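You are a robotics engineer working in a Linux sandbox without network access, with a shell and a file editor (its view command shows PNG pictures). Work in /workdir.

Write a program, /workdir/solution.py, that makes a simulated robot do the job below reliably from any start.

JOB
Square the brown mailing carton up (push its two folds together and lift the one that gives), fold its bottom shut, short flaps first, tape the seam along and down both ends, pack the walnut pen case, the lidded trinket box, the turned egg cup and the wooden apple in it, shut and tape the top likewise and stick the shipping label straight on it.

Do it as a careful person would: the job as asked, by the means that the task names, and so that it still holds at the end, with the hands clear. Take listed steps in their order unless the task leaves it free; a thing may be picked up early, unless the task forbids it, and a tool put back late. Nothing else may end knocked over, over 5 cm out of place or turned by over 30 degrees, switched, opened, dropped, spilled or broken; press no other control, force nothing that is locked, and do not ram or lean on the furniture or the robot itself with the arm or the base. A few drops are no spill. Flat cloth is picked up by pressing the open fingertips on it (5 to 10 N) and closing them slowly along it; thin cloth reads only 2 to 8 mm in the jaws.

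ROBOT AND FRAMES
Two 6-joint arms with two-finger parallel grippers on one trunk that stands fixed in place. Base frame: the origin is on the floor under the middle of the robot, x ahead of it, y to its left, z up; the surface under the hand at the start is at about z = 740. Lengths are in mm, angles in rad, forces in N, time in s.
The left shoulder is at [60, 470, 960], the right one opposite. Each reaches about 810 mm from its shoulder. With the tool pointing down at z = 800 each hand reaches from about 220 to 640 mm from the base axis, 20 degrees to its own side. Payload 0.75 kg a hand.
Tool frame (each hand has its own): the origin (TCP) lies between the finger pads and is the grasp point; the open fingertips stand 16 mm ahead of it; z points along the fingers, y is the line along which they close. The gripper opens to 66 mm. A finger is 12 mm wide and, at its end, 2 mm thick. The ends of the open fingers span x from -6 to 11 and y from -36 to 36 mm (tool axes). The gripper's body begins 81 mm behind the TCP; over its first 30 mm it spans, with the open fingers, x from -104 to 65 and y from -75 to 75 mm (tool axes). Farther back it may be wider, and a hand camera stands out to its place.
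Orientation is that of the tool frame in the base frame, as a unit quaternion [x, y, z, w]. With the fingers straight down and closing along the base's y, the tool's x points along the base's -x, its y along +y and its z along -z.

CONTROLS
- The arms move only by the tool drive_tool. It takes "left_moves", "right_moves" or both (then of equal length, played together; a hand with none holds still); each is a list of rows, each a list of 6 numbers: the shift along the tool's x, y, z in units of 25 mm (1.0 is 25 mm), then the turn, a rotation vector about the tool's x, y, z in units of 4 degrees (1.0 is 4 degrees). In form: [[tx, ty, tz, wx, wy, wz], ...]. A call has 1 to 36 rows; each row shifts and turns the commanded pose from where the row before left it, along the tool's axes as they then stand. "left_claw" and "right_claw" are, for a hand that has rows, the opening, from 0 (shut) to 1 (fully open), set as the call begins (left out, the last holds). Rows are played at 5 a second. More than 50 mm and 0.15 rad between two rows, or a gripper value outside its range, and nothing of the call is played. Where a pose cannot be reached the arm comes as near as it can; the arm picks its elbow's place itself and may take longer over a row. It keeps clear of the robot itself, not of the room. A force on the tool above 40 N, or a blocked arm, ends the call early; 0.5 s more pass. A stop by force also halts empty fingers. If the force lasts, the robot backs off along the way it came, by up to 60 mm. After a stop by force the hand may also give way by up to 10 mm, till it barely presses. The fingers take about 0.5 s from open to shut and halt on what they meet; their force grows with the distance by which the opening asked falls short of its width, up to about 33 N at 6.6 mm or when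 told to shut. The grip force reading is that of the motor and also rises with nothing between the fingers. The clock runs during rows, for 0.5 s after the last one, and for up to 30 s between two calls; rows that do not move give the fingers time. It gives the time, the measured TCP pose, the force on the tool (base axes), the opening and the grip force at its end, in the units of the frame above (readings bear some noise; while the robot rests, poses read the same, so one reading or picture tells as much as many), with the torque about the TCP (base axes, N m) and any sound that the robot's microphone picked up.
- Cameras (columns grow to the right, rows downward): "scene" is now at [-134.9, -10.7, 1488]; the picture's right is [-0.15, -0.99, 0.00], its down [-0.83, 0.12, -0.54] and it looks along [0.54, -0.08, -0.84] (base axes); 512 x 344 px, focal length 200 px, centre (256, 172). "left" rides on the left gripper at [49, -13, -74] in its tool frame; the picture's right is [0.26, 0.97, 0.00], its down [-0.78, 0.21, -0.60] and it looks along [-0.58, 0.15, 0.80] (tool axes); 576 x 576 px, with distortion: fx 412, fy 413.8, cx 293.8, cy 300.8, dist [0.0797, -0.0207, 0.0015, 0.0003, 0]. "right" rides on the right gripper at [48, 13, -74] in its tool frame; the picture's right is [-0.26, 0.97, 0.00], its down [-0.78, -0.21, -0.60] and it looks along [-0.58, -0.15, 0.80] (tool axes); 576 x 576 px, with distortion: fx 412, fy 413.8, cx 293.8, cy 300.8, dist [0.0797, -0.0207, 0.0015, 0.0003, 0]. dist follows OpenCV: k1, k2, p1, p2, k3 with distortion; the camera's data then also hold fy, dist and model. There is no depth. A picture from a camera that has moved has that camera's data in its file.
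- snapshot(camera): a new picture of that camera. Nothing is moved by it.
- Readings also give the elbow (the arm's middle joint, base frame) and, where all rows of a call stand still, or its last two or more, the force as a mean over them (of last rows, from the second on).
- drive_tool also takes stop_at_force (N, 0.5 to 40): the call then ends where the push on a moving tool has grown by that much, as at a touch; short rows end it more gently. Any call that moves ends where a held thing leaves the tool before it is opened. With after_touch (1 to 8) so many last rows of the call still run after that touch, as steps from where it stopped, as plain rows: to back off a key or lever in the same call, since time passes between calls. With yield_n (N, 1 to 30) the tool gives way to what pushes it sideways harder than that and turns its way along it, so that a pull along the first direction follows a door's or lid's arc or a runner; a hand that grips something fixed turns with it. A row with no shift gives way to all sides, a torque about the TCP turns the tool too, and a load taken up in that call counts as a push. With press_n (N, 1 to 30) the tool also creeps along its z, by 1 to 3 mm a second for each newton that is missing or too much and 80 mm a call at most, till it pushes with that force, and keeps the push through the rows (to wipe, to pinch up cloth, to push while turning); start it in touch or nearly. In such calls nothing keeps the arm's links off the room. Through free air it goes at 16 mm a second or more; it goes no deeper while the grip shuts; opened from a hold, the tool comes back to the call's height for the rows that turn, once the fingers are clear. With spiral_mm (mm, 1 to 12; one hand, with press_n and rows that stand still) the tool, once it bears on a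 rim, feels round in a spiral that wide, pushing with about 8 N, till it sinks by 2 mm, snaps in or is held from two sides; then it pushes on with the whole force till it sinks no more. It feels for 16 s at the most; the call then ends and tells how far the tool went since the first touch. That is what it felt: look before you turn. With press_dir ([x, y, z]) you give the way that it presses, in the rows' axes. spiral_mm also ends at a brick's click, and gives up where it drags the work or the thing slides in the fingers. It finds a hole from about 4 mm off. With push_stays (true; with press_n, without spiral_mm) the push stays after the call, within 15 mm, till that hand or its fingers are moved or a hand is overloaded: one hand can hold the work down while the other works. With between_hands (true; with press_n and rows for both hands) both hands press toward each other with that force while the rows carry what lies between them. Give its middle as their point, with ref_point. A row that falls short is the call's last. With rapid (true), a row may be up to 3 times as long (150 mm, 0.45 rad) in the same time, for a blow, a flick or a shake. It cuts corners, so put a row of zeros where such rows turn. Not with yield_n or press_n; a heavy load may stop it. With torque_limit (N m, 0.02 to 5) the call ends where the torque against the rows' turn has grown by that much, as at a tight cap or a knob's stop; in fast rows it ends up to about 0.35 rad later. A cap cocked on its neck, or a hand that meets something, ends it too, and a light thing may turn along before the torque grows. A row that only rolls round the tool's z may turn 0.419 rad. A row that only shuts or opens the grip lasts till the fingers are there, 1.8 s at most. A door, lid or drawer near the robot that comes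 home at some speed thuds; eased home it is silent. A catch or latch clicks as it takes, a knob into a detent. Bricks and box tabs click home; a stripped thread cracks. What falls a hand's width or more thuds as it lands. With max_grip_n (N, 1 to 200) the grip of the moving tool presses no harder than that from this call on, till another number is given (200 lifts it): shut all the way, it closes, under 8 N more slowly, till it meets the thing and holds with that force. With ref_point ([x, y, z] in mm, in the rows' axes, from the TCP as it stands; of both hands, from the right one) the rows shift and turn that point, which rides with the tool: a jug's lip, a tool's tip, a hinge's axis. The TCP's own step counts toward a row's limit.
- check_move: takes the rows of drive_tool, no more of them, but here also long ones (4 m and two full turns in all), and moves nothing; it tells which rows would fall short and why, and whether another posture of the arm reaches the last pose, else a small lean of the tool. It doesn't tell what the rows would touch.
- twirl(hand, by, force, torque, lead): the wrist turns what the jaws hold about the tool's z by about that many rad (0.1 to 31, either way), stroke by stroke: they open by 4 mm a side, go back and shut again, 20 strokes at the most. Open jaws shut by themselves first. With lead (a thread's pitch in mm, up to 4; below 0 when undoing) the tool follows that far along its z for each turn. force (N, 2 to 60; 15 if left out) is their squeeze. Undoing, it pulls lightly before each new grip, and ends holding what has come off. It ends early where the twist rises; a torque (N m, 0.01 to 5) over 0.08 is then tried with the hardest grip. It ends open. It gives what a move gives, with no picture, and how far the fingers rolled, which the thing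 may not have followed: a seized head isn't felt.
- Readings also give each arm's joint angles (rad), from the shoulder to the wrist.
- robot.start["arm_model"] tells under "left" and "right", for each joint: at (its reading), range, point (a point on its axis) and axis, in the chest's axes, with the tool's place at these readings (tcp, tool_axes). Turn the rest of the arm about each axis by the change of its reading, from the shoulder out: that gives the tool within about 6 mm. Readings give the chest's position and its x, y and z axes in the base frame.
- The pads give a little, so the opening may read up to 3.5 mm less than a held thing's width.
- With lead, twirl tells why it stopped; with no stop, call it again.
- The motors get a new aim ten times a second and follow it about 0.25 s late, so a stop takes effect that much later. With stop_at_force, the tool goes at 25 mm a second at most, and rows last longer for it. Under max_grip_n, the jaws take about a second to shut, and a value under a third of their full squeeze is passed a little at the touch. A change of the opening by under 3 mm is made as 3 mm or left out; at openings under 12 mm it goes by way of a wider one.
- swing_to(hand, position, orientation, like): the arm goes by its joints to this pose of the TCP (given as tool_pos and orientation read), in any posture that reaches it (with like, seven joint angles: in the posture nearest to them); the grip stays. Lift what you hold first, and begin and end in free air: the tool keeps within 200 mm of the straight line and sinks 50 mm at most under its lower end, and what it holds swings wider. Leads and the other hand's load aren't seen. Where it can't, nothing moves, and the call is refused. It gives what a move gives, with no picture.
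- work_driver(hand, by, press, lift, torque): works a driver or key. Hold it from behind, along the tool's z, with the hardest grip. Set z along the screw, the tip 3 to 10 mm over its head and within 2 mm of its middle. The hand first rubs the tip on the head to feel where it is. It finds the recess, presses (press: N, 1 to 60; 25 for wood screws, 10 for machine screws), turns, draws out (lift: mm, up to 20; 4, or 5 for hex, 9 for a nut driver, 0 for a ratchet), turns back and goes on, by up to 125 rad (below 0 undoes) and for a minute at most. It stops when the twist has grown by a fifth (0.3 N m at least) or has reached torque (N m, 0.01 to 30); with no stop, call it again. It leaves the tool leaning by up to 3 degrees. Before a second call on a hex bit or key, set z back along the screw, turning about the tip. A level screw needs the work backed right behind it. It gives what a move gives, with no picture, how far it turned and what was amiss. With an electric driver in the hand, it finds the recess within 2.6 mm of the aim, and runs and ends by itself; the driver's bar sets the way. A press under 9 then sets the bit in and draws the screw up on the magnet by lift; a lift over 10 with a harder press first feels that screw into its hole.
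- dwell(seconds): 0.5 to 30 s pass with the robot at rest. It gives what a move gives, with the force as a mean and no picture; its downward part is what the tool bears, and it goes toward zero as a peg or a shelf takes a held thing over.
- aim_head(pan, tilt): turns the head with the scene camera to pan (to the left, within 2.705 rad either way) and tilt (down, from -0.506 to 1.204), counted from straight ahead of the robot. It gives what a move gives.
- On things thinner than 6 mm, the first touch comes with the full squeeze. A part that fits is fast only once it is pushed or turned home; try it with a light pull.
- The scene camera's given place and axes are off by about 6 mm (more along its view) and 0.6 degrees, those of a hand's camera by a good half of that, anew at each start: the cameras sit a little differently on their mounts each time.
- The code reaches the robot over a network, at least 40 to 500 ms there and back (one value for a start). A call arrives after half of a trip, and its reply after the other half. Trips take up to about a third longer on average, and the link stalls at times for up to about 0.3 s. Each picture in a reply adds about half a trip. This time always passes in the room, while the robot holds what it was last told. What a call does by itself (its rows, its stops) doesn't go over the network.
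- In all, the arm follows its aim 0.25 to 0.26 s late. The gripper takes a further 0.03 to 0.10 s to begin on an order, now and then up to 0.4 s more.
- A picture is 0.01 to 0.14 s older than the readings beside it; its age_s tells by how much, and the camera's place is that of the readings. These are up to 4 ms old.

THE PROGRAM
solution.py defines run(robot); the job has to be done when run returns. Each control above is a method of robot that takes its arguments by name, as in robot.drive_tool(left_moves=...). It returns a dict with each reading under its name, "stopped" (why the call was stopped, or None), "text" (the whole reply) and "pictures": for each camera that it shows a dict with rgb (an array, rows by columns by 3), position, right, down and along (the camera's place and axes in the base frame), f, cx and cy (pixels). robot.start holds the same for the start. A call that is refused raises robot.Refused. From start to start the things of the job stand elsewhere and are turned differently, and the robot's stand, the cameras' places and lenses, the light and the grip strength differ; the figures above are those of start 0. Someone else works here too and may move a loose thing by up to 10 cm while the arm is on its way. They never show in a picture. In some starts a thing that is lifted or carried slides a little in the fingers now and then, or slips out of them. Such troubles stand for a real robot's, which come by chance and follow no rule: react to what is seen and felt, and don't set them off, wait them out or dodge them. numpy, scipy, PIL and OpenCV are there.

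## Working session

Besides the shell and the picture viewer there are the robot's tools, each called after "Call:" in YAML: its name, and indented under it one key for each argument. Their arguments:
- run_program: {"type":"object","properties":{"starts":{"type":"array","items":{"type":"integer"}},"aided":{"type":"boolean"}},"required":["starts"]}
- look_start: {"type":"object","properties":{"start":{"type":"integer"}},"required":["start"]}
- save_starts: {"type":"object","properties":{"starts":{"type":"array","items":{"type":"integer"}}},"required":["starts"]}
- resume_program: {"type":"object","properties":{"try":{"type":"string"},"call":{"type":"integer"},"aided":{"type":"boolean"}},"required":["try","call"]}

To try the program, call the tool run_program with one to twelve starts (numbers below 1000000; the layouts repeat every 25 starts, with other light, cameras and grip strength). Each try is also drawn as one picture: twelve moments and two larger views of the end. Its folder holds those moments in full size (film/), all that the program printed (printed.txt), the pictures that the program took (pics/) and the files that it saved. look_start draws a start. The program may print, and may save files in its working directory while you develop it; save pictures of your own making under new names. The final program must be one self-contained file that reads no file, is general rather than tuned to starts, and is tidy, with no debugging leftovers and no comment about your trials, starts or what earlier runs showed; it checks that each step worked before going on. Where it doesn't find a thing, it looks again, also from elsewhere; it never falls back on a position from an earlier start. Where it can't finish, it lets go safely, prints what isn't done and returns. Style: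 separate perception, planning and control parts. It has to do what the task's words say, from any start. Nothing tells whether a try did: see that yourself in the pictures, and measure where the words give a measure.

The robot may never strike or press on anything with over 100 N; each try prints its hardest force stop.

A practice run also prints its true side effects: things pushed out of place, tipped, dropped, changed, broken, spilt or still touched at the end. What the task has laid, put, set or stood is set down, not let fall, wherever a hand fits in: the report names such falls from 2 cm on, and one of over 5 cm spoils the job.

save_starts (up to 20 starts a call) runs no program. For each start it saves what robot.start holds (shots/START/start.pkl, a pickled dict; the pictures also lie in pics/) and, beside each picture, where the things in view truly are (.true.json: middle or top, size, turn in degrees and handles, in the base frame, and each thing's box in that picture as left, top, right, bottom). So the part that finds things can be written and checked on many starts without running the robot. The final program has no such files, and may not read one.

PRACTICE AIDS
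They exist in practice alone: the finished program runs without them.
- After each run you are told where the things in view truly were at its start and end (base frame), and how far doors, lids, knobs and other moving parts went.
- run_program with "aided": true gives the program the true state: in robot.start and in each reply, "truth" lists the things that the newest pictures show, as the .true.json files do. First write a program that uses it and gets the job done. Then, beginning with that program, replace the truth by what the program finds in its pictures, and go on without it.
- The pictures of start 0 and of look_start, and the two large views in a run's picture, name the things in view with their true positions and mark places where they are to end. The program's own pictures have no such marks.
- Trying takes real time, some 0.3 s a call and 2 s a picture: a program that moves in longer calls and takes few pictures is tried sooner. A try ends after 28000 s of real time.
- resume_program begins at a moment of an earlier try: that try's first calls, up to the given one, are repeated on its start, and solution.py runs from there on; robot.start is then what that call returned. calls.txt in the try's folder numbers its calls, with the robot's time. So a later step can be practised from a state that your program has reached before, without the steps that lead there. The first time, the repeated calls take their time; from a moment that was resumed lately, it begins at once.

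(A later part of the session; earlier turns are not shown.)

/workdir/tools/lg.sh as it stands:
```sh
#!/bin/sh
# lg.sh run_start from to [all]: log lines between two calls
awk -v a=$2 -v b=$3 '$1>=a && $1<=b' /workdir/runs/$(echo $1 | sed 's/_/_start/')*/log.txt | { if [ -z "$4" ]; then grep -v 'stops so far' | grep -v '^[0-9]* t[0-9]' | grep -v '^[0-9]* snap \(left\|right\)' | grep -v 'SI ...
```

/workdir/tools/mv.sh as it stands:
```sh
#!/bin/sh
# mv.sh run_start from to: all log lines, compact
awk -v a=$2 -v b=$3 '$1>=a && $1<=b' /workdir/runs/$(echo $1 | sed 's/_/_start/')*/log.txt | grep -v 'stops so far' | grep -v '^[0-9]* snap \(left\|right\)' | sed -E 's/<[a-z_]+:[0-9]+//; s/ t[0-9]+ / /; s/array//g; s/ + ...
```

```bash
cd /workdir && tools/mv.sh 096_183 714 749 | cut -c1-200; echo; tools/mv.sh 096_183 1015 1030 | cut -c1-200; grep -n "def folding_short" -A42 src/46_planner.py
```

```text
714 snap scene 
716 TRACK fold_flaps:2818 [387 -81 792] yaw -47 lean 90 [-13 0 -13 0] err [-1 2 0] spread 0 yaw 1 2s
716 WAY fold the near short flap room 24 cost 10 left
716 WAY fold the far short flap room 12 cost 0 right
716 WAY fold the near short flap room 24 cost 10 left
716 WAY fold the far short flap room 12 cost 0 right
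717 begin:2200| r [469 -195 918] lag [-0 -1 2] F [-5 0 2] gap 65
718 begin:2200| l [268 7 892] lag [2 -0 -0] F [0 2 0] gap 0
719 settle:2110| l [269 6 891] lag [1 1 0] F [-1 2 0] gap 0| r [469 -195 919] lag [0 -0 1] F [7 2 -2] gap 65
720 settle:2110| l [270 7 892] lag [-0 -0 -0] F [2 -4 -2] gap 0
721 trace:2091| l [275 2 893] lag [-0 -1 1] F [-1 3 0] push [-0 0 -0] gap 0| r [464 -191 923] lag [-0 0 0] F [7 2 -4] push [0 -0 0] gap 65
722 trace:2091| l [281 -4 896] lag [-0 0 0] F [-1 3 1] push [0 -0 0] gap 0| r [458 -185 924] lag [-0 0 1] F [5 1 -3] push [-0 -0 0] gap 65
723 trace:2091| l [285 -9 896] lag [-0 0 1] F [-2 4 2] push [-0 -0 0] gap 0| r [452 -178 926] lag [-0 0 0] F [7 2 -2] push [-0 0 1] gap 65
724 trace:2091| l [287 -16 896] lag [2 1 0] F [-3 5 1] push [-0 -0 1] gap 0| r [449 -175 926] lag [-3 3 0] F [8 1 -3] push [-0 0 1] gap 65
725 trace:2091| l [291 -19 896] lag [3 0 0] F [-3 6 2] push [0 -0 1] gap 0| r [444 -169 926] lag [-4 4 -0] F [8 0 -1] push [-0 1 1] gap 65
726 trace:2091| l [297 -23 895] lag [1 0 -0] F [-4 6 3] push [1 -0 1] gap 0| r [439 -163 925] lag [-4 4 -1] F [8 -1 0] push [-2 2 1] gap 65
727 trace:2091| l [301 -27 893] lag [0 -0 -0] F [-4 6 2] push [1 -0 1] gap 0| r [430 -152 922] lag [-1 0 -0] F [8 -1 1] push [-3 3 -0] gap 65
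728 trace:2091| l [304 -30 891] lag [0 0 -0] F [-4 4 3] push [1 -0 1] gap 0| r [423 -146 919] lag [-1 0 -0] F [9 0 1] push [-4 2 -0] gap 65
729 trace:2091| l [307 -33 890] lag [0 0 -2] F [-4 4 4] push [1 -0 0] gap 0| r [417 -140 915] lag [-0 0 0] F [8 0 0] push [-4 2 -1] gap 65
730 trace:2091| l [309 -36 887] lag [0 0 -2] F [-4 3 5] push [1 0 -0] gap 0| r [412 -134 910] lag [-0 1 1] F [8 -2 -1] push [-4 2 -0] gap 65
731 trace:2091| l [312 -39 884] lag [0 0 -1] F [-3 4 5] push [1 0 -2] gap 0| r [401 -122 910] lag [4 -5 -1] F [8 0 1] push [-4 3 0] gap 65
732 trace:2091| l [314 -40 879] lag [-0 0 -1] F [-2 2 5] push [1 0 -3] gap 0| r [397 -119 905] lag [3 -3 -2] F [6 2 2] push [-3 1 -0] gap 65
733 trace:2091| l [316 -41 875] lag [-0 -0 -0] F [-3 2 4] push [1 0 -4] gap 0| r [393 -114 898] lag [3 -3 -1] F [6 2 3] push [-3 1 -2] gap 65
734 trace:2091| l [317 -41 871] lag [-1 -0 0] F [-3 2 4] push [1 0 -4] gap 0| r [390 -111 892] lag [1 -2 -1] F [5 3 2] push [-2 0 -3] gap 65
735 trace:2091| l [318 -43 867] lag [-1 -0 0] F [-1 2 4] push [0 0 -4] gap 0| r [387 -108 885] lag [1 -1 -1] F [5 3 2] push [-2 -0 -4] gap 65
736 trace:2091| l [319 -44 863] lag [-2 0 0] F [-1 0 4] push [0 0 -4] gap 0| r [383 -106 873] lag [3 -0 2] F [1 2 4] push [-2 -0 -5] gap 65
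737 trace:2091| l [319 -43 859] lag [-2 -0 -0] F [1 -2 5] push [-0 1 -4] gap 0| r [381 -104 865] lag [2 0 1] F [0 1 4] push [-0 -0 -3] gap 65
738 trace:2091| l [320 -42 854] lag [-2 -1 0] F [1 -2 5] push [-0 1 -4] gap 0| r [380 -103 857] lag [1 0 1] F [-1 -1 4] push [0 0 -2] gap 65
739 trace:2091| l [319 -42 850] lag [-1 -1 2] F [2 -2 4] push [-1 1 -4] gap 0| r [380 -102 853] lag [1 1 1] F [-1 -1 3] push [1 1 -2] gap 65
740 trace:2091| l [318 -42 849] lag [-1 -1 3] F [0 0 4] push [-1 1 -3] gap 0| r [380 -102 851] lag [1 1 2] F [-1 -2 3] push [1 2 -1] gap 65
741 trace:2091| r [380 -99 853] lag [-2 1 1] F [-2 -5 2] push [2 3 0] gap 65
742 trace:2091| r [380 -95 855] lag [-5 1 -0] F [-1 -6 1] push [1 3 1] gap 65
743 trace:2091| r [380 -95 855] lag [-8 4 -1] F [0 -8 0] push [0 3 1] gap 65
744 trace:2091| r [379 -95 851] lag [-7 4 -2] F [5 -4 2] push [-2 3 0] gap 65
745 trace:2091| r [370 -90 843] lag [1 -0 1] F [5 -2 3] push [-4 3 -1] gap 65
746 trace:2091| r [370 -90 843] lag [1 -0 -0] F [3 -2 3] push [-3 3 -0] gap 65
747 trace:2091| r [368 -89 841] lag [3 -1 0] F [3 -3 4] push [-3 3 -1] gap 65
748 fold_flaps:2830| l [272 5 926] lag [0 -0 0] F [2 -4 -1] gap 0
749 snap scene btf=-16 bw=89 fbf=90 ftf=-14 ltf=104 lw=91 rbf=90 rtf=53 rw=91
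749 TRACK fold_flaps:2833 [382 -80 792] yaw -47 lean 90 [-13 98 -13 98] err [-1 0 0] spread 1 yaw 0 0s
749 WAY pinch the long flap room 9 cost 3 left

1015 trace:2091| l [318 -43 872] lag [-1 0 -1] F [-2 4 1] push [-0 0 1] gap 0| r [393 -114 891] lag [-0 0 -1] F [5 3 1] push [-0 0 -0] gap 65
1016 trace:2091| l [318 -44 869] lag [0 0 -1] F [-2 3 1] push [-1 1 0] gap 0| r [388 -111 886] lag [-0 0 -2] F [4 2 0] push [-1 0 -0] gap 65
1017 trace:2091| l [319 -45 865] lag [-0 1 -2] F [0 0 2] push [-1 1 -0] gap 0| r [384 -107 872] lag [2 -0 2] F [2 0 3] push [-1 0 -2] gap 65
1018 trace:2091| l [318 -44 860] lag [-0 0 -1] F [1 0 2] push [-2 2 -1] gap 0| r [382 -106 864] lag [2 0 2] F [-1 -2 3] push [-0 1 -0] gap 65
1019 trace:2091| l [318 -43 853] lag [0 -0 0] F [0 -2 3] push [-2 3 -2] gap 0| r [381 -104 858] lag [1 1 0] F [0 -1 2] push [0 1 0] gap 65
1020 trace:2091| l [319 -42 853] lag [-0 -1 -0] F [0 -2 3] push [-2 2 -1] gap 0| r [381 -103 854] lag [-0 1 0] F [-2 -3 2] push [1 2 1] gap 65
1021 trace:2091| l [318 -42 851] lag [0 -1 1] F [1 -1 3] push [-1 2 -1] gap 0| r [381 -102 853] lag [0 0 1] F [-3 -4 3] push [1 3 1] gap 65
1022 trace:2091| r [380 -97 855] lag [-2 -1 -1] F [-2 -4 1] push [1 3 2] gap 65
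1023 trace:2091| r [379 -95 856] lag [-4 0 -1] F [0 -4 1] push [0 2 1] gap 65
1024 trace:2091| r [378 -95 855] lag [-6 3 -1] F [0 -4 1] push [-1 1 0] gap 65
1025 trace:2091| r [372 -92 848] lag [-0 0 0] F [3 0 3] push [-2 2 0] gap 65
1026 trace:2091| r [371 -91 846] lag [0 -0 -1] F [2 -2 4] push [-2 2 0] gap 65
1027 trace:2091| r [369 -90 842] lag [2 -1 -0] F [2 -1 3] push [-2 2 -0] gap 65
1028 trace:2091| r [369 -90 841] lag [3 -1 0] F [1 -2 4] push [-1 2 -0] gap 65
1029 fold_flaps:2830| l [274 5 925] lag [0 0 1] F [1 -4 -2] gap 0
1030 snap scene btf=-16 bw=90 ftf=-13 lbf=90 ltf=100 lw=90 rtf=95 rw=90
1030 TRACK fold_flaps:2833 [381 -81 792] yaw -48 lean 90 [-16 98 -14 98] err [-1 0 -0] spread 0 yaw 0 0s
1030 WAY pinch the long flap room 8 cost 2 left
117:    def folding_short(self, carton):
118-        """The strokes that fold both short flaps: the left with shut fingers, the right with one
119-        of its open ones, so that it ends as a wedge between the flaps. They are offset so as to
120-        push the tube square."""
121-        angles, parts = (-25, -10, 10, 30, 50, 70, 92), carton.blocks(without=[1, 3])
122-        shut, spread, offset = [], [], np.clip(1.2 * (90 - carton.lean / DEG), -6, 6)
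123-        for sign, most in itertools.product(SIGNS, (80, 70, 60)):
124-            stages = zip(angles, (51, 51, 51, 51, 48, 45, 42), np.minimum((80, 80, 75, 58, 46, 42, 42), most))
125-            shut.append((0.5 * (80 - most), flap_stroke(carton, 3, offset + 22, stages, sign * X), None))
126-            stages = zip(angles, (51, 51, 51, 51, 56, 61, 63), np.minimum((80, 80, 72, 55, 36, 16, 0), most))
127-            spread.append((0.5 * (80 - most), flap_stroke(carton, 1, offset - 22, stages, sign * X, sign * 34), None))
128-        parts = [part for part in parts if part.size[0] > SHORT + 10]
129-        return (self.way("fold the near short flap", [self.left], shut, 0, parts),
130-                self.way("fold the far short flap", [self.right], spread, FULL_GAP, parts))
131-
132-    def pinching_long(self, carton):
133-        """The left hand's pinch on the end of its long flap, which folds that over the short ones."""
134-        options = []
135-        for side, sign in itertools.product((90, 80, 70, 60), SIGNS):
136-            spot = ry(side * DEG) @ [0, 0, -26] + [LONG / 2 - 2.5, 0, FLAP - 14 * (side / 90) ** 2]
137-            poses = [flap_pinch(carton, 2, angle, spot[::2], side, sign)
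138-                     for angle in [*np.linspace(carton.flaps[0, 2] / DEG, 62, 9), 40]]
139-            options.append((0.15 * abs(90 - side), [poses[0].backed(45)] + poses + [poses[-1].backed(45)], None))
140-        return self.way("pinch the long flap", [self.left], options, 36)
141-
142-    def pushing_long(self, carton, along, gap):
143-        """The right hand's stroke that folds the other long flap, at that place along it. Its detail is the flap's angles."""
144-        angles, options = np.linspace(min(carton.flaps[0, 0] / DEG, 30) - 16, 92, 9), []
145-        for most, sign in itertools.product((36, 28, 20), SIGNS):
146-            stages = zip(angles, np.linspace(56, 52, 9), np.clip(85 - angles, 6, most))
147-            options.append((0.8 * (36 - most), flap_stroke(carton, 0, along, stages, sign * Y), angles))
148-        return self.way("fold the long flap", [self.right], options, gap)
149-
150-    def holding_shut(self, carton):
151-        """The left hand's stroke that presses its long flap down with one finger, and ends with the other
152-        finger across the seam."""
153-        options = [(0.3 * (45 - most), [
154-            tips_on_flap(carton, 2, angle, (72, 53), carton.pose.R @ rx(-min(90 - angle, most) * DEG) @ ry(-15 * DEG) @ axes(-Z, -X), y=18)
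155-            for angle in range(0, 91, 15)], None) for most in (45, 35, 25)]
156-        return self.way("hold the flaps down", [self.left], options, 34)
157-
158-    def holding_aside(self, carton):
159-        """The left hand's way down on its long flap, out of the gun's path."""
```

```bash
cd /workdir && cat src/44_poses.py; for r in runs/096_* runs/092_* runs/091_*; do echo -n "$r: "; grep -B1 "TRACK fold_flaps:2833\|TRACK fold_flaps:28[23][0-9].*98. .*98.\]" $r/log.txt | grep snap | grep -o "^[0-9]* \|[lr][tb]f=[0-9]*" | tr '\n' ' ' | cut -c1-220; echo; done
```

```text
# ======================================================================================
# Planning: where the tool stands against the things (angles in degrees)
# ======================================================================================

WORK = Pose([366, -75, TABLE], rz(-48 * DEG))                    # where both hands reach the carton's bottom
PACKING = Pose([388, -83, TABLE], WORK.R)                        # and its top
TIPPED = Pose([390, -130, TABLE], rz(-68 * DEG) @ rx(-SQUARE))   # where it lies while it is turned over
BESIDE = -250                                                    # right of this y, items are handy for packing
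PARKED = {"left": np.array([0.11, -0.22, 1.5, 0.62, 1.78, -1.48]),       # out of the way, watching the carton
          "right": np.array([-0.4, -0.26, 1.53, 0.57, 2.0, -1.85])}
SIGNS = (1, -1)
SPREAD = np.array([-68, 0, -68, 0])                              # the flaps while the carton is packed
UPRIGHT = -9                                                     # the long ones before they are folded
UPRIGHT_GRIPS, ALL_GRIPS = (0, 8, 14, 20, 28), (0, 10, 20, 30, 40, 50)    # tilts of the tool
MOST_LEAN = 14                                                   # and across the fingers

# The places in the carton, from its floor's middle. The gripper only fits in near the middle,
# so the last two items stand on the pen case.
SLOTS = {"pen case": (0, -9, 0), "trinket box": (0, 43, 0), "egg cup": (36, -9, 26), "apple": (-34, -9, 26)}


def open_carton():
    """The carton as it stands to be packed."""
    return Carton(WORK).folded(90).over().placed(PACKING).resting()


def at_work(carton):
    """The carton as it should stand for the work on its upper end."""
    return carton.placed(PACKING if carton.flaps[1, 0] > 1 else WORK).resting()


def tipped(carton):
    """The standing carton once it is laid on its side, with its lower end as the one that is worked on."""
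    return carton.placed(TIPPED).over().resting()


def has_strayed(carton, distance, angle):
    return np.any(np.array(at_work(carton).pose.apart(carton.pose)) > [distance, angle * DEG])


def slot(carton, name):
    """An item's place in the carton, as a list of goals (cost, pose)."""
    return [(0, carton.pose @ Pose(np.add(SLOTS[name], FLOOR * Z)))]


def tip_at(point, R, x=3.8, y=0.0, z=FINGERTIP):
    """The tool pose with orientation R whose spot (x, y, z) lies at point."""
    return Pose(point - R @ [x, y, z], R)


def edge_at(point, R, depth, sign=-1):
    """As tip_at, for the fingers' edge that faces sign * x, depth behind the tips."""
    return tip_at(point, R, 3.8 + sign * (4.6 + 0.36 * depth), z=FINGERTIP - depth)


def swung(place, by):
    """The flat carton's place once it has been turned by its right end."""
    return place.turned(by * Z, place(45 * X))


def stop_pose(place, lean, out=2, height=2):
    """The shut fingers on the table, as a stop for the left fold. They tilt away as the wall rises."""
    R = place.R @ ry(-np.interp(lean, [45, 76], [30, 44]) * DEG) @ axes(-Z, -Y)
    return tip_at(place([-LONG / 2 - 1 - out, -36, height]), R, y=-2)


def fold_pose(place, lean, tilt=None, rolled=0.0):
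    """The open fingers' edges on the right fold, the tool tilted over the carton by tilt. Rolled (up
    to 1), only the near finger bears on it, and more steeply from above."""
    tilt = np.interp(lean, [10, 60, 78], [-10, -25, -30]) if tilt is None else tilt
    fold = [LONG / 2 + 1 + SHORT * np.cos(lean * DEG), 10 * rolled - 44, 4.3 + SHORT * np.sin(lean * DEG)]
    depth = np.interp(lean, [2, 60], [7, 12]) + 10 * rolled
    R = place.R @ ry(-tilt * DEG) @ axes(-Z, X) @ rz(48 * rolled * DEG)
    return tip_at(place(fold), R, -0.8 - 0.38 * depth, 34 + 10 * rolled, FINGERTIP - depth)


def overfold_pose(place, lean):
    """The same beyond square, so steeply that the carton folds rather than slides."""
    return fold_pose(place, lean, np.interp(lean, [115, 142], [48, 40]), 1)


def tips_on_flap(carton, k, angle, spot, R, face=-1, y=0.0):
    """The fingertips on a flap's outer (face -1) or inner face, at spot (along, from the crease)."""
    flap = carton.flap(k, 0, angle * DEG)
    normal = face * flap.R[:, 1]
    room = CARD / 2 + 4.6 * abs(normal @ R[:, 0]) + (0 if y else 2 * abs(normal @ R[:, 1]))
    return tip_at(flap([spot[0], 0, spot[1]]) + room * normal, R, y=y)


def flap_stroke(carton, k, along, stages, toward, y=0.0):
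    """Poses that fold a flap in by its outer face, from stages (angle, distance from the crease,
    lean of the tool). toward is the way of the tool's x in the crease's frame."""
    return [tips_on_flap(carton, k, angle, (along, distance),
                         carton.hinge(k).R @ rx(lean * DEG) @ axes(-Z, toward), y=y)
            for angle, distance, lean in stages]


def flap_spread(carton, k, angle, along):
    """The shut fingers that push a flap out: their edge on its free edge, later their tips on its face."""
    R = carton.hinge(k).R @ rx(np.interp(-angle, [0, 49, 75, 120], [20, 42, 42, 24]) * DEG) @ axes(-Z, Y)
    if angle < -62:
        return tips_on_flap(carton, k, angle, (along, 50), R, 1)
    return edge_at(carton.flap(k, 0, angle * DEG)([along, CARD / 2, FLAP]), R, 21)


def flap_pinch(carton, k, angle, spot, side, sign):
    """The tips on both faces of a flap, coming from its free edge (side 0) or its +x end (90)."""
    z = ry(side * DEG) @ -Z
    return carton.flap(k, 0, angle * DEG) @ tip_at([spot[0], 0, spot[1]], axes(z, sign * np.cross(Y, z)))


def behind_corner(carton, k, way, tilt, lean, sign, off=0):
    """The shut fingers' edge on the top of a wall, at the end where a push turns the carton that way (1 is to
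    the left). They tilt across the wall and lean along it."""
    along, top = (SHORT / 2 - 20, LID - CARD) if k % 2 else (LONG / 2 - 20, LID)
    R = ry(lean * DEG) @ rx(tilt * DEG) @ axes(-Z, sign * Y)
    return carton.wall(k) @ edge_at(np.array([way * along, -CARD - off, top]), R, 22, sign)


def carry_path(carton, goal, lifts):
    """The carton's poses on its way to goal, its lowest corner lifts above the table meanwhile."""
    corners = carton.placed(Pose()).boxes().reshape(-1, 3)
    between = [carton.pose.toward(goal.pose, share) for share in np.linspace(0, 1, len(lifts))]
    return ([carton.pose] + [pose.shifted(Z * (TABLE + lift - pose(corners)[:, 2].min()))
                             for pose, lift in zip(between, lifts)] + [goal.pose])


def drawn_back(pose, stages, axis):
    """The pose drawn back and leant about its fingertips, for each of stages (distance, lean)."""
    return [pose.backed(back).turned(axis * lean * DEG, pose.backed(back)(FINGERTIP * Z)) for back, lean in stages]


GUN_GRIP = tip_at(np.array([-40, -17, 13]), axes(-Z, X))     # the tool in the gun's frame


def gun_lift(pose, grip, lean, swing, pull):
    """The tool's poses that come to the lying gun, leaning sideways by lean, and lift it. So that it
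    doesn't twist in the fingers, it is first rolled up on edge on its nose, and meanwhile swung to the
    right and pulled nearer. Backward, they lay it down, and the table rights a gun that droops."""
    tip, nose = grip(FINGERTIP * Z), Pose([150, -62, 0])
    droop = max(np.arctan2(grip.R[0, 2], -grip.R[2, 2]), 0)
    level = grip.turned(droop * Y, tip)
    on_edge = np.interp(-tip[0], [45, 110], [58, 76])
    first, leant = (pose @ level.turned(angle * DEG * X, tip) for angle in (1.4 * lean, lean))
    poses = [first.backed(110), leant]
    for pitch, roll, share in ((0, lean, 0), (4, lean + 10, 0.1), (11, 0.62 * on_edge, 0.55), (14, on_edge, 1)):
        gun = (pose @ Pose(-share * pull * X).turned(-share * swing * DEG * Z, ROLL) @ nose
               @ Pose(R=ry(pitch * DEG) @ rx(roll * DEG) @ ry(share * droop)) @ nose.inverse())
        poses.append(gun.shifted((TABLE - gun(GUN.skin)[:, 2].min()) * Z) @ level.toward(grip, share))
    return poses + [poses[-1].shifted(40 * Z)]


def roller_pose(carton, x, z, rise):
    """The gun's pose with its roller at (x, 0, z) of the carton, its handle rise above the carton's -x."""
    R = carton.pose.R @ ry(rise * DEG) @ axes(-Y, X)
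    return Pose(carton.pose([x, 0, z]) - R @ ROLLER, R)


def near_wall_rise(lowest, z):
    """The handle's rise with the roller at z, such that the hand is no lower than at the tape's end."""
    return max(lowest - 0.37 * (z - 2), 12)


def label_grip(side, sign):
    """The tool in the label's frame: its tips on the end that hangs over the feeder, coming from that side."""
    return tip_at(np.array([-30 - abs(side) / 15, 0, 0]), rz(side * DEG) @ axes(X, sign * Y))


def label_pinch(pose, grip):
    """That grip on the label on its feeder, with the tool tilted up from the table."""
    return pose @ grip.turned(28 * DEG * Y, grip([3.8, 0, FINGERTIP])).shifted(FEEDER_TOP * Z)


def label_descent(pose, grip):
    """The tool's poses that bring the label's far end down first, then the rest, to pose."""
    length = 50 - grip([3.8, 0, FINGERTIP])[0]
    return [pose @ tip_at(np.array([50 - length * np.cos(a), 0, 2 + length * np.sin(a)]), ry(25 * DEG) @ grip.R)
            for a in np.linspace(40, 3 + 2.5 * (length - 80), 5) * DEG]


def label_presses(pose, places):
    """Options (cost, poses, detail) for the fingertips to come down on the label at these places along it."""
    return [(0, [pose @ tip_at(np.array([x, 0, z]), ry(15 * DEG) @ axes(-Z, sign * X))
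                 for x, z in [(places[0], 30), *itertools.product(places, [0])]], pose) for sign in SIGNS]


def alike(pose, symmetry):
    """The poses in which a thing stands just as in this one."""
    return [pose @ Pose(R=rz(a)) for a in np.arange(0, 2 * np.pi - 1e-6, symmetry or 15 * DEG)]


def grips(thing, tilts):
    """(cost, the tool's pose in the thing's frame) for the ways to hold an item, cheapest first."""
    options = [(0.12 * tilt + 0.12 * abs(along) + (sign < 0) * 0.1,
                tip_at(np.array([along, 0, thing.hold]), ry(sign * tilt * DEG) @ axes(-Z, X),
                       z=FINGERTIP - thing.depth))
               for tilt in tilts for sign in SIGNS[:1 + (tilt > 0)]
               for along in ((0, 25, -25) if thing.symmetry else (0,))]
    return sorted(options, key=lambda option: option[0])


runs/096_start165: 319  lbf=97 rbf=99 788  ltf=100 rbf=90 rtf=97 

runs/096_start173: 275  lbf=95 rbf=101 717  lbf=90 ltf=102 rtf=98 

runs/096_start174: 285  lbf=96 rbf=100 772  ltf=99 rbf=90 rtf=97 

runs/096_start175: 337  lbf=98 ltf=0 rbf=99 797  lbf=90 ltf=101 rtf=95 

runs/096_start176: 336  lbf=97 rbf=99 841  lbf=90 ltf=100 rtf=97 

runs/096_start177: 378  lbf=100 rbf=98 815  ltf=100 rbf=90 rtf=97 

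runs/096_start178: 387  lbf=99 rbf=97 858  ltf=100 rbf=90 rtf=95 

runs/096_start179: 299  lbf=100 rbf=100 759  ltf=104 rbf=90 rtf=80 

runs/096_start180: 349  lbf=97 rbf=98 rtf=0 808  ltf=100 rbf=90 rtf=97 

runs/096_start181: 329  lbf=98 rbf=98 787  ltf=100 rbf=90 rtf=96 

runs/096_start182: 341  lbf=98 rbf=96 791  ltf=101 rtf=95 865  ltf=100 rtf=96 

runs/096_start183: 302  lbf=95 rbf=97 rtf=0 749  ltf=104 rbf=90 rtf=53 844  ltf=102 rbf=90 rtf=70 937  ltf=103 rbf=90 rtf=74 1030  lbf=90 ltf=100 rtf=95 

runs/092_start162: 
runs/092_start163: 
runs/092_start164: 
runs/092_start165: 
runs/092_start166: 
runs/092_start167: 
runs/092_start168: 
runs/092_start169: 
runs/092_start170: 
runs/092_start171: 
runs/092_start172: 
runs/092_start173: 
runs/091_start150: 
runs/091_start151: 
runs/091_start152: 
runs/091_start153: 
runs/091_start154: 
runs/091_start155: 
runs/091_start156: 
runs/091_start157: 
runs/091_start158: 
runs/091_start159: 
runs/091_start160: 
runs/091_start161: 
```

```bash
cd /workdir && W=170 tools/lg.sh 096_182 270 345; tools/mv.sh 096_182 280 290 | cut -c1-220; W=170 tools/lg.sh 096_182 755 870
```

```text
287 TEXT left hand out of reach, approached as far as the arm can: row 1 (row 1: the arm would meet the other arm; short by 25.0 mm and 0.017 rad)
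287 PRINT Trouble with the step 'fold the bottom shut': a move was stopped (out of reach).
287 at attempt:3286 > <lambda>:3191 > fold_flaps:2830 > move:2061 > follow:2025
287 PRINT failed at call 287
299 snap scene bbf=0 fbf=-1 lbf=57 rbf=59
300 snap scene bbf=0 fbf=-1 lbf=57 rbf=59
302 TRACK fold_flaps:2818<attempt:3286 [361.6 -76.8 861.8] yaw -47.4 lean 87.3 [-0. 0. 3. 0.] err [1.1 0.1 0.8] spread 0.0 yaw -0.0 2.1s
302 WAY fold the near short flap room 10 cost 0 left
302 WAY fold the far short flap room 8 cost 0 right
302 WAY fold the near short flap room 10 cost 0 left
302 WAY fold the far short flap room 8 cost 0 right
341 snap scene bbf=0 btf=1 bw=92 fbf=-1 ftf=2 lbf=98 lw=88 rbf=96 rw=88
341 TRACK fold_flaps:2833<attempt:3286 [336.2 -61.7 861.8] yaw -46.2 lean 86.2 [-0. 98. 3. 98.] err [-0.7 -1.1 0.8] spread 2.0 yaw 0.2 0.1s
341 WAY pinch the long flap room 27 cost 2 left
280 trace:2091| r [361 -85 925] lag [-4 2 -1] F [5 2 -1] push [-0 2 2] gap 65
281 trace:2091| r [359 -86 925] lag [-7 5 -0] F [6 1 0] push [-1 2 1] gap 65
282 trace:2091| r [357 -86 924] lag [-9 8 -0] F [8 -1 0] push [-2 4 0] gap 65
283 trace:2091| r [352 -82 919] lag [-4 4 -0] F [5 -5 1] push [-4 6 0] gap 65
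284 trace:2091| r [348 -78 914] lag [-0 0 0] F [5 -5 3] push [-4 7 0] gap 65
285 trace:2091| r [348 -77 912] lag [0 -0 -1] F [6 -5 4] push [-5 7 0] gap 65
286 trace:2091| r [347 -77 912] lag [0 -0 -0] F [6 -6 5] push [-4 7 -0] gap 65
287 TEXT left hand out of reach, approached as far as the arm can: row 1 (row 1: the arm would meet the other arm; short by 25 mm and 017 rad)
287 fold_flaps:2830| l [286 -34 916] lag [0 0 0] F [-1 0 2] gap 0
287 PRINT Trouble with the step 'fold the bottom shut': a move was stopped (out of reach).
287 at attempt:3286 > <lambda>:3191 > fold_flaps:2830 > move:2061 > follow:2025
287 PRINT failed at call 287
288 release:2497| r [344 -76 910] lag [3 -1 1] F [-2 0 4] gap 65
289 claw:2122| r [344 -76 909] lag [3 -1 1] F [-2 0 5] gap 65
290 release:2508| r [357 -93 968] lag [-9 15 28] F [0 -7 -30] gap 65
756 TRACK raise_flaps:2810<attempt:3286 [384.5 -81.9 792.2] yaw -47.4 lean 90.0 [-12. 0. -13. 0.] err [ 0.2 -0.6 0.2] spread 0.0 yaw -0.0 2.0s
756 STEP 14 fold the top shut t1384
757 snap scene 
759 TRACK fold_flaps:2818<attempt:3286 [384.8 -82. 792.2] yaw -47.3 lean 90.0 [-13. 0. -13. 0.] err [ 0.4 -0.6 0.2] spread 0.0 yaw 0.1 2.2s
759 WAY fold the near short flap room 24 cost 10 left
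759 WAY fold the far short flap room 12 cost 0 right
759 WAY fold the near short flap room 24 cost 10 left
759 WAY fold the far short flap room 12 cost 0 right
791 snap scene bbf=90 btf=-16 bw=90 fbf=90 ftf=-15 ltf=101 lw=90 rtf=95 rw=90
791 TRACK fold_flaps:2833<attempt:3286 [370.6 -72.8 792.2] yaw -45.9 lean 90.0 [-13. 98. -13. 98.] err [-1.7 0.3 0.2] spread 1.3 yaw 0.4 0.1s
791 WAY pinch the long flap there is no room or reach to pinch the long flap
791 PRINT Trouble with the step 'fold the top shut': there is no room or reach to pinch the long flap.
791 at attempt:3286 > <lambda>:3198 > fold_flaps:2833 > pinching_long:1576 > way:1462
791 PRINT failed at call 791
803 snap scene 
804 snap scene 
806 TRACK fold_flaps:2818<attempt:3286 [376.5 -73.7 792.2] yaw -46.6 lean 90.0 [-16. 98. -14. 98.] err [ 0.5 -0.7 0.2] spread 0.0 yaw -0.2 2.1s
807 snap scene 
809 TRACK raise_flaps:2797<fold_flaps:2821 [376.5 -73.7 792.2] yaw -46.6 lean 90.0 [-17. 98. -14. 98.] err [ 0.4 -0.6 0.2] spread 0.0 yaw -0.2 2.1s
809 WAY raise the flaps room 48 cost 0 left
809 WAY raise the flaps room 48 cost 0 right
828 snap scene 
830 TRACK raise_flaps:2810<fold_flaps:2821 [386.8 -83.8 792.2] yaw -48.0 lean 90.0 [-16. 98. -15. 98.] err [ 0. -1. 0.2] spread 0.0 yaw -0.6 2.4s
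830 WAY fold the near short flap room 25 cost 10 left
830 WAY fold the far short flap room 14 cost 0 right
865 snap scene btf=-16 bw=90 fbf=90 ftf=-15 ltf=100 lw=90 rtf=96 rw=90
865 TRACK fold_flaps:2833<attempt:3286 [378.1 -80.1 792.2] yaw -46.9 lean 90.0 [-16. 98. -15. 98.] err [-1.6 -0.2 -0. ] spread 1.1 yaw 0.5 0.1s
865 WAY pinch the long flap room 4 cost 2 left
```

```bash
cd /workdir && cat src/50_control.py src/70_job.py
```

```text
# ======================================================================================
# Control
# ======================================================================================

MOST_GIVE = 6.6 * DEG    # with a joint much farther from its command, the robot takes the arm for blocked


class Hand:
    """What one arm has been told, and what it has read."""

    def __init__(self, name):
        self.name, self.arm = name, Arm(name)
        self.motor = self.read = self.force = self.gap = None
        self.sent = None             # the commanded pose, as the robot counts it
        self.goal = None             # the joint angles wanted, as motor readings
        self.sense = np.zeros(6)     # the way each joint moved last
        self.trim = np.zeros(6)      # correction learnt at the present goal
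        self.bias = np.zeros(6)      # the part of such corrections that holds everywhere
        self.push = np.zeros(3)      # force that the tool is to exert
        self.point = np.zeros(3)     # where on the tool it does so
        self.load = 0.0              # how much of the tape gun's weight (N) it bears
        self.held = None             # the name of the thing that it holds, and its pose on the tool

    @property
    def q(self):
        return self.goal + self.arm.offsets

    @property
    def aim(self):
        return self.arm.tool(self.q)

    @property
    def pose(self):
        return self.arm.tool(self.motor + self.arm.offsets)

    @property
    def carried(self):
        return THINGS[self.held[0]].blocks_at(self.held[1]) if self.held else []

    def balls(self, carried=()):
        return arm_balls(self.arm, self.motor + self.arm.offsets, hand_balls(self.gap, carried))

    def restart(self):
        """Takes the measured pose for the commanded one, as the robot does after a stop."""
        self.sent, self.goal = self.read, self.motor.copy()
        self.sense, self.trim, self.push = np.zeros(6), self.bias, np.zeros(3)

    @property
    def lag(self):
        return self.aim(self.point) - self.pose(self.point)

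    def retreat(self, by, rise=0):
        """The pose that far back along the fingers and higher by rise, or as nearly so as the arm reaches."""
        poses = (self.aim.backed(back * by).shifted(up * by * Z)
                 for back, up in ((1, rise / by), (1, 0), (0.7, 0), (0.4, 0.4), (0, 0.7), (0.4, 0), (0, 0.3)))
        return next((pose for pose in poses if self.arm.spare(self.arm.joints(pose, self.q)) > 0), self.aim)

    def lean_in(self, sideways, upright, press=None):
        """Adds the push that makes up for the tool's lag, up to the given forces. Along press,
        if that is given, the push is just that."""
        free = np.eye(3) if press is None else np.eye(3) - np.outer(unit(press), unit(press))
        values, ways = np.linalg.eigh(self.arm.stiffness(self.q, self.aim(self.point)))
        stiffness = ways * np.minimum(values, 0.8) @ ways.T
        push = free @ (self.push + 0.8 * stiffness @ free @ self.lag)
        push[:2] *= min(1, sideways / (np.linalg.norm(push[:2]) + 1e-9))
        push[2] = np.clip(push[2], -upright, upright)
        self.push = push if press is None else push + press

    def row(self, q, push=None):
        """The row that leads to true joint angles q, ahead of friction, push and load."""
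        goal = q - self.arm.offsets
        step = goal - self.goal
        self.sense = np.clip(self.sense + step / (0.15 * DEG), -1, 1)
        self.trim = self.bias + (self.trim - self.bias) * np.exp(-np.abs(step) / (6 * DEG))
        self.goal, tool = goal, self.arm.tool(q)
        if push is not None:
            self.push = np.array(push, float)
        torques = self.arm.torques(q, self.push, tool(self.point))
        if self.load:
            torques += self.arm.torques(q, self.load * Z, tool(self.held[1](GUN_CENTRE)))
        ahead, give = self.trim - self.arm.friction_lag(q, self.sense), torques / JOINT_STIFFNESS
        share = np.min((MOST_GIVE - ahead * np.sign(give)) / np.maximum(np.abs(give), 1e-6))
        command = goal + ahead + min(share, 1) * give
        target = self.arm.tool(np.clip(command, *(JOINT_RANGE + [0.01, -0.01]).T))
        distance, angle = self.sent.apart(target)
        target = self.sent.toward(target, min(1, 49 / max(distance, 1e-6), 0.147 / max(angle, 1e-6)))
        change, self.sent = self.sent.inverse() @ target, target
        return [*map(float, change.p / 25), *map(float, turn_vector(change.R) / (4 * DEG))]


class Body:
    """Moves the arms along true poses. Raises Failed where the robot stops them."""

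    def __init__(self, robot):
        self.robot, self.sounds = robot, ""
        self.hands = {name: Hand(name) for name in HANDS}
        self.left, self.right = self.hands["left"], self.hands["right"]
        self.take(robot.start)
        for hand in self.hands.values():
            hand.restart()

    def take(self, reply):
        self.reply = reply
        self.sounds += reply.get("heard") or ""
        for name, hand in self.hands.items():
            hand.read = Pose(reply[f"{name}_tool_pos"],
                             Rotation.from_quat(reply[f"{name}_orientation"]).as_matrix())
            rough = np.delete(np.array(reply[f"{name}_joint angles"], float), 2)
            fine = hand.arm.joints(hand.read, rough)
            agree = fine is not None and np.max(np.abs(fine - rough)) < 0.008
            hand.motor = fine if agree else rough
            hand.force = np.array(reply[f"{name}_force"], float)
            hand.gap = reply[f"{name}_finger_gap"]

    def follow(self, paths, claws=None, pushes=None, **options):
        """Plays joint paths ({hand: one set of angles a row}) together. pushes gives, for a
        hand, the force to exert at each row."""
        count = max(len(path) for path in paths.values())
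        for first in range(0, count, 36):
            call = dict(options)
            for hand, path in paths.items():
                force = (pushes or {}).get(hand, [None])
                call[f"{hand.name}_moves"] = [
                    hand.row(path[min(k, len(path) - 1)], force[min(k, len(force) - 1)])
                    for k in range(first, min(first + 36, count))]
                if claws and hand in claws:
                    call[f"{hand.name}_claw"] = float(np.clip(claws[hand] / FULL_GAP, 0, 1))
            self.take(self.robot.drive_tool(**call))
            if self.reply["stopped"] or "out of reach" in self.reply["text"]:
                for hand in paths:
                    hand.restart()
                raise Failed(f"a move was stopped ({self.reply['stopped'] or 'out of reach'})")

    def travel(self, hand, corners, speed=170.0, gap=None):
        """Goes through sets of joint angles. Rows can't lead through a straight wrist, so that
        stretch is made by the joints."""
        legs = [[corners[0]]]
        for a, b in zip(corners, corners[1:]):
            if a[4] * b[4] < 0:
                before, after = np.clip((a[4] + np.sign(a[4]) * np.array([-0.2, 0.2])) / (a[4] - b[4]), 0, 1)
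                legs[-1].append(a + (b - a) * before)
                legs.append([a + (b - a) * after])
            legs[-1].append(b)
        for leg in legs:
            if leg is not legs[0]:
                self.swing(hand, leg[0])
            self.follow({hand: joint_path(hand.arm, leg, speed)}, None if gap is None else {hand: gap})

    def swing(self, hand, q):
        goal = q - hand.arm.offsets
        target = hand.arm.tool(goal)
        self.take(self.robot.swing_to(
            hand=hand.name, position=target.p.tolist(), like=np.insert(goal, 2, 0.0).tolist(),
            orientation=Rotation.from_matrix(target.R).as_quat().tolist()))
        sense = np.sign(goal - hand.goal)
        hand.restart()
        if self.reply["stopped"] or np.max(np.abs(hand.motor - goal)) > 0.2:
            raise Failed(f"the {hand.name} arm did not swing through")
        hand.sent, hand.goal, hand.sense = target, goal, sense

    def move(self, goals, speed=120.0, pushes=None, rows=1, **options):
        """Moves hands straight to poses ({hand: pose, or a list of poses}), together."""
        ways = {hand: [hand.aim] + (way if isinstance(way, list) else [way])
                for hand, way in goals.items()}
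        paths = straight_paths({hand: (hand.arm, hand.q, way) for hand, way in ways.items()}, speed, rows)
        ramps = {hand: np.linspace(hand.push, force, len(paths[hand]) + 1)[1:]
                 for hand, force in (pushes or {}).items()}
        self.follow(paths, pushes=ramps, **options)

    def press(self, pushes, rows=3):
        """Changes the forces that hands exert ({hand: force}) where they stand."""
        self.move({hand: hand.aim for hand in pushes}, pushes=pushes, rows=rows)

    def bear_down(self, hand, force):
        """Presses down with a hand that nearly touches, till it reads that much more force."""
        free = hand.force[2]
        for _ in range(7):
            missing = force - (hand.force[2] - free)
            if missing < 0.25 * force:
                return
            self.press({hand: hand.push - missing * Z})
        raise Failed("the fingers find nothing to press on")

    def trace(self, goals, step=9.0, most=(12, 12), extra=1, gaps=None, press=None, astray=np.inf):
        """As move, but step by step, pushing as hard as it takes to stay on the way, within
        most (sideways and upright, N), and with the force press if that is given. extra more
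        steps are spent at the end. gaps gives a hand's openings along the way. It gives up where
        a hand lags by more than astray."""
        ways = {hand: (hand.arm, hand.q, [hand.aim] + (way if isinstance(way, list) else [way]))
                for hand, way in goals.items()}
        paths = straight_paths(ways, step / (2 * ROW_TIME), spin=0.06)
        count = len(next(iter(paths.values())))
        for k in range(0, count + 2 * extra, 2):
            for hand in goals:
                hand.lean_in(*most, press)
            claws = {hand: np.interp((k + 2) / count, np.linspace(0, 1, len(each)), each)
                     for hand, each in (gaps or {}).items()}
            self.follow({hand: path[k:k + 2] or path[-1:] for hand, path in paths.items()}, claws)
            if any(np.linalg.norm(hand.lag * [0.6, 0.6, 1]) > astray for hand in goals):
                raise Failed("a hand is held up")

    def settle(self, *hands, within=1.2):
        """Corrects the command until the free-moving hands read where they should be."""
        for attempt in range(4):
            if any(attempt > 1 and np.linalg.norm(hand.lag) > 9 or np.linalg.norm(hand.force) > 28 for hand in hands):
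                raise Failed("a hand is held up")
            off = [hand for hand in hands if np.any(np.array(hand.pose.apart(hand.aim))
                                                    > [within, 0.6 * within * DEG])]
            if not off:
                break
            for hand in off:
                miss = hand.goal - hand.motor
                clear = np.abs(miss) > 0.08 * DEG
                gain = np.where(miss * hand.sense < 0, 0.4, 0.8) * clear    # less where a joint turns back
                hand.sense = np.where(clear, np.sign(miss), hand.sense)
                hand.trim = np.clip(hand.trim + gain * miss, -3 * DEG, 3 * DEG)
            self.follow({hand: [hand.q] for hand in off})
        for hand in hands:
            hand.bias = np.clip(0.8 * hand.bias + 0.2 * hand.trim, -1.5 * DEG, 1.5 * DEG)

    def arrive(self, hand, pose, speed):
        """Moves a hand the last stretch to pose, on which its fingers are to meet nothing."""
        self.move({hand: pose}, speed)
        if hand.lag @ pose.R[:, 2] > 8:
            raise Failed("the fingers have met something")
        self.settle(hand)

    def claw(self, gap, *hands):
        self.follow({hand: [hand.q] * 4 for hand in hands}, dict.fromkeys(hands, gap))

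    def wait(self, seconds):
        self.take(self.robot.dwell(seconds=seconds))

    def aim_head(self, pan, tilt):
        self.take(self.robot.aim_head(pan=pan, tilt=tilt))


class Eyes:
    """Takes pictures, corrected for what is known of each camera, with the robot masked out."""

    def __init__(self, body):
        self.body, self.gains, self.head_error = body, {}, Pose()

    def view(self, hand=None):
        """A view from a hand's camera, or from the head's."""
        name = hand.name if hand else "scene"
        picture = self.body.robot.snapshot(camera=name)["pictures"][name]
        view = View(picture, hand and hand.name, hand and hand.motor.copy(), self.gains.get(name, 1.0))
        if hand:
            motor = hand.arm.joints(view.pose @ CAMERA_MOUNT[name].inverse(), hand.motor)
            if motor is not None and np.max(np.abs(motor - hand.motor)) < 0.03:
                view.motor = motor
            view.pose = camera_pose(hand.arm, view.motor)
            view.hide_fingers(view.pose @ hand.arm.mount.inverse(), hand.gap)
        else:
            view.pose = view.pose @ self.head_error
        for other in self.body.hands.values():
            if other is not hand:
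                view.hide(other.balls())
        return view


# ======================================================================================
# The job: its steps
# ======================================================================================


class Job:
    def __init__(self, robot):
        self.cell, self.whole_strips = Cell(robot), {"bottom": 0, "top": 0}

    def steps(self):
        cell = self.cell
        return [("look round", self.look_round),
                ("make room", self.make_room),
                ("square the carton up", self.square_up),
                ("stand it bottom up", lambda: stand_up(cell)),
                ("fold the bottom shut", lambda: fold_flaps(cell)),
                ("tape the bottom", lambda: self.tape("bottom")),
                ("tip the carton over", lambda: tip_over(cell)),
                ("stand it upright", lambda: stand_up(cell)),
                ("spread the flaps", lambda: spread_flaps(cell)),
                *[(f"pack the {name}", lambda name=name: pack(cell, name)) for name in ITEMS],
                ("raise the flaps", lambda: raise_flaps(cell)),
                ("fold the top shut", lambda: fold_flaps(cell)),
                ("tape the top", lambda: self.tape("top")),
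                ("take the label", lambda: take_label(cell)),
                ("stick it on", lambda: stick_label(cell)),
                ("press it down", lambda: smooth_label(cell))]

    def look_round(self):
        cell = self.cell
        cell.calibrate()
        cell.seek(LAID_OUT)
        cell.rear = max(600.0, *(part.corners[:, 0].max() for part in blocks_of(cell.things))) + 35
        cell.fixtures = STAND + [backdrop(cell.rear)]
        cell.gun_home = cell.gun_place = cell.things["tape gun"]

    def make_room(self):
        """Puts aside what stands in the way, slides the carton to where both hands reach it, and
        gathers the items at the right hand, so that the carton won't stand between them and it."""
        cell, unfetched, stuck = self.cell, list(ITEMS), ["label"]
        for _ in range(10):
            track_lean(cell)
            cell.seek(LAID_OUT)
            places, room, loose = plan_workplace(cell.left.arm, cell.right.arm, cell.fixtures, cell.table, cell.things,
                                                 cell.carton.place, stuck, cell.stiff)
            loose += [name for name in ITEMS if name not in loose + stuck
                      and (intrudes(gun_room(cell), name, cell.things[name]) or cell.carton.covers(cell.things[name].p))]
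            left_over = clear(cell, room, loose)
            stuck += left_over
            for place in () if left_over else places:
                slide(cell, place)
            if not places and not loose:
                far = [name for name in unfetched if not cell.planner(ITEMS).packs_from(name, cell.things[name])
                       or (cell.things[name].p[1] > BESIDE and any(spot.p[1] < BESIDE - 10 for _, spot in good_spots(cell, name, room)[:1]))]
                if not far:
                    return
                unfetched.remove(far[0])
                fetch(cell, far[0], lambda: good_spots(cell, far[0], room), ALL_GRIPS)
        raise Failed("the table doesn't come clear")

    def square_up(self):
        """Opens the flat carton out and folds it so far over that it springs back to square."""
        cell = self.cell
        lean, fold_to = track_lean(cell), 144
        for _ in range(3):
            if lean < 85:
                if lean < 8 and cell.stiff or lean < 50 and not possible(cell.planner().squaring, cell.carton.place, lean):
                    self.make_room()
                open_out(cell)
                overfold(cell, fold_to)
                lean = track_lean(cell)
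                fold_to = min(fold_to + (91 - lean) * (lean > 60), 158)
        if abs(lean - 90) > 10:
            raise Failed("the carton doesn't come square")

    def tape(self, side):
        cell = self.cell
        if not cell.right.push.any():
            cell.seek(["tape gun"])
        hold_shut(cell)
        take_gun(cell)
        self.whole_strips[side] += TapeRun(cell).lay()
        cell.park(cell.left)
        lay_gun(cell, cell.gun_home if side == "top" else cell.gun_place)
        check_tape(cell)
        if not self.whole_strips[side]:
            raise Failed("the tape has torn")

    def recover(self):
        """Lets go of everything and takes the hands out of the way. False if they don't come free."""
        cell = self.cell
        for hand in (cell.right, cell.left):
            for act in (lambda: release(cell, hand), lambda: cell.park(hand), lambda: cell.body.swing(hand, hand.q)):
                for _ in range(2):
                    if self.attempt("let go", act):
                        break
        if "tape gun" in cell.things and len(cell.parked()) == 2:
            if not self.attempt("lay the tape gun flat", lambda: topple_gun(cell)):
                self.attempt("let go", lambda: release(cell, cell.right))
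        return all(hand.held is None or hand.held[0] == "peeled label" for hand in (cell.left, cell.right))

    def give_up(self):
        """Lets go of the label too."""
        for hand in (self.cell.left, self.cell.right):
            if hand.held and hand.held[0] == "peeled label":
                hand.held = None
                self.recover()

    def attempt(self, what, act):
        try:
            act()
            return True
        except Exception as trouble:    # whatever it is, the hands have to be brought to safety
            print(f"Trouble with the step '{what}': {trouble}.")
            return False

    def do(self, what, step):
        """Tries a step up to eight times. False if it can't be done."""
        for _ in range(8):
            if self.attempt(what, step):
                return True
            if not self.recover():
                break
        return False


def run(robot):
    job = Job(robot)
    steps = job.steps()
    for index, (what, step) in enumerate(steps):
        if not job.do(what, step):
            job.give_up()
            print("Not done: " + ", ".join(what for what, _ in steps[index:]) + ".")
            return
    print("The carton is packed, taped and labelled.")
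```

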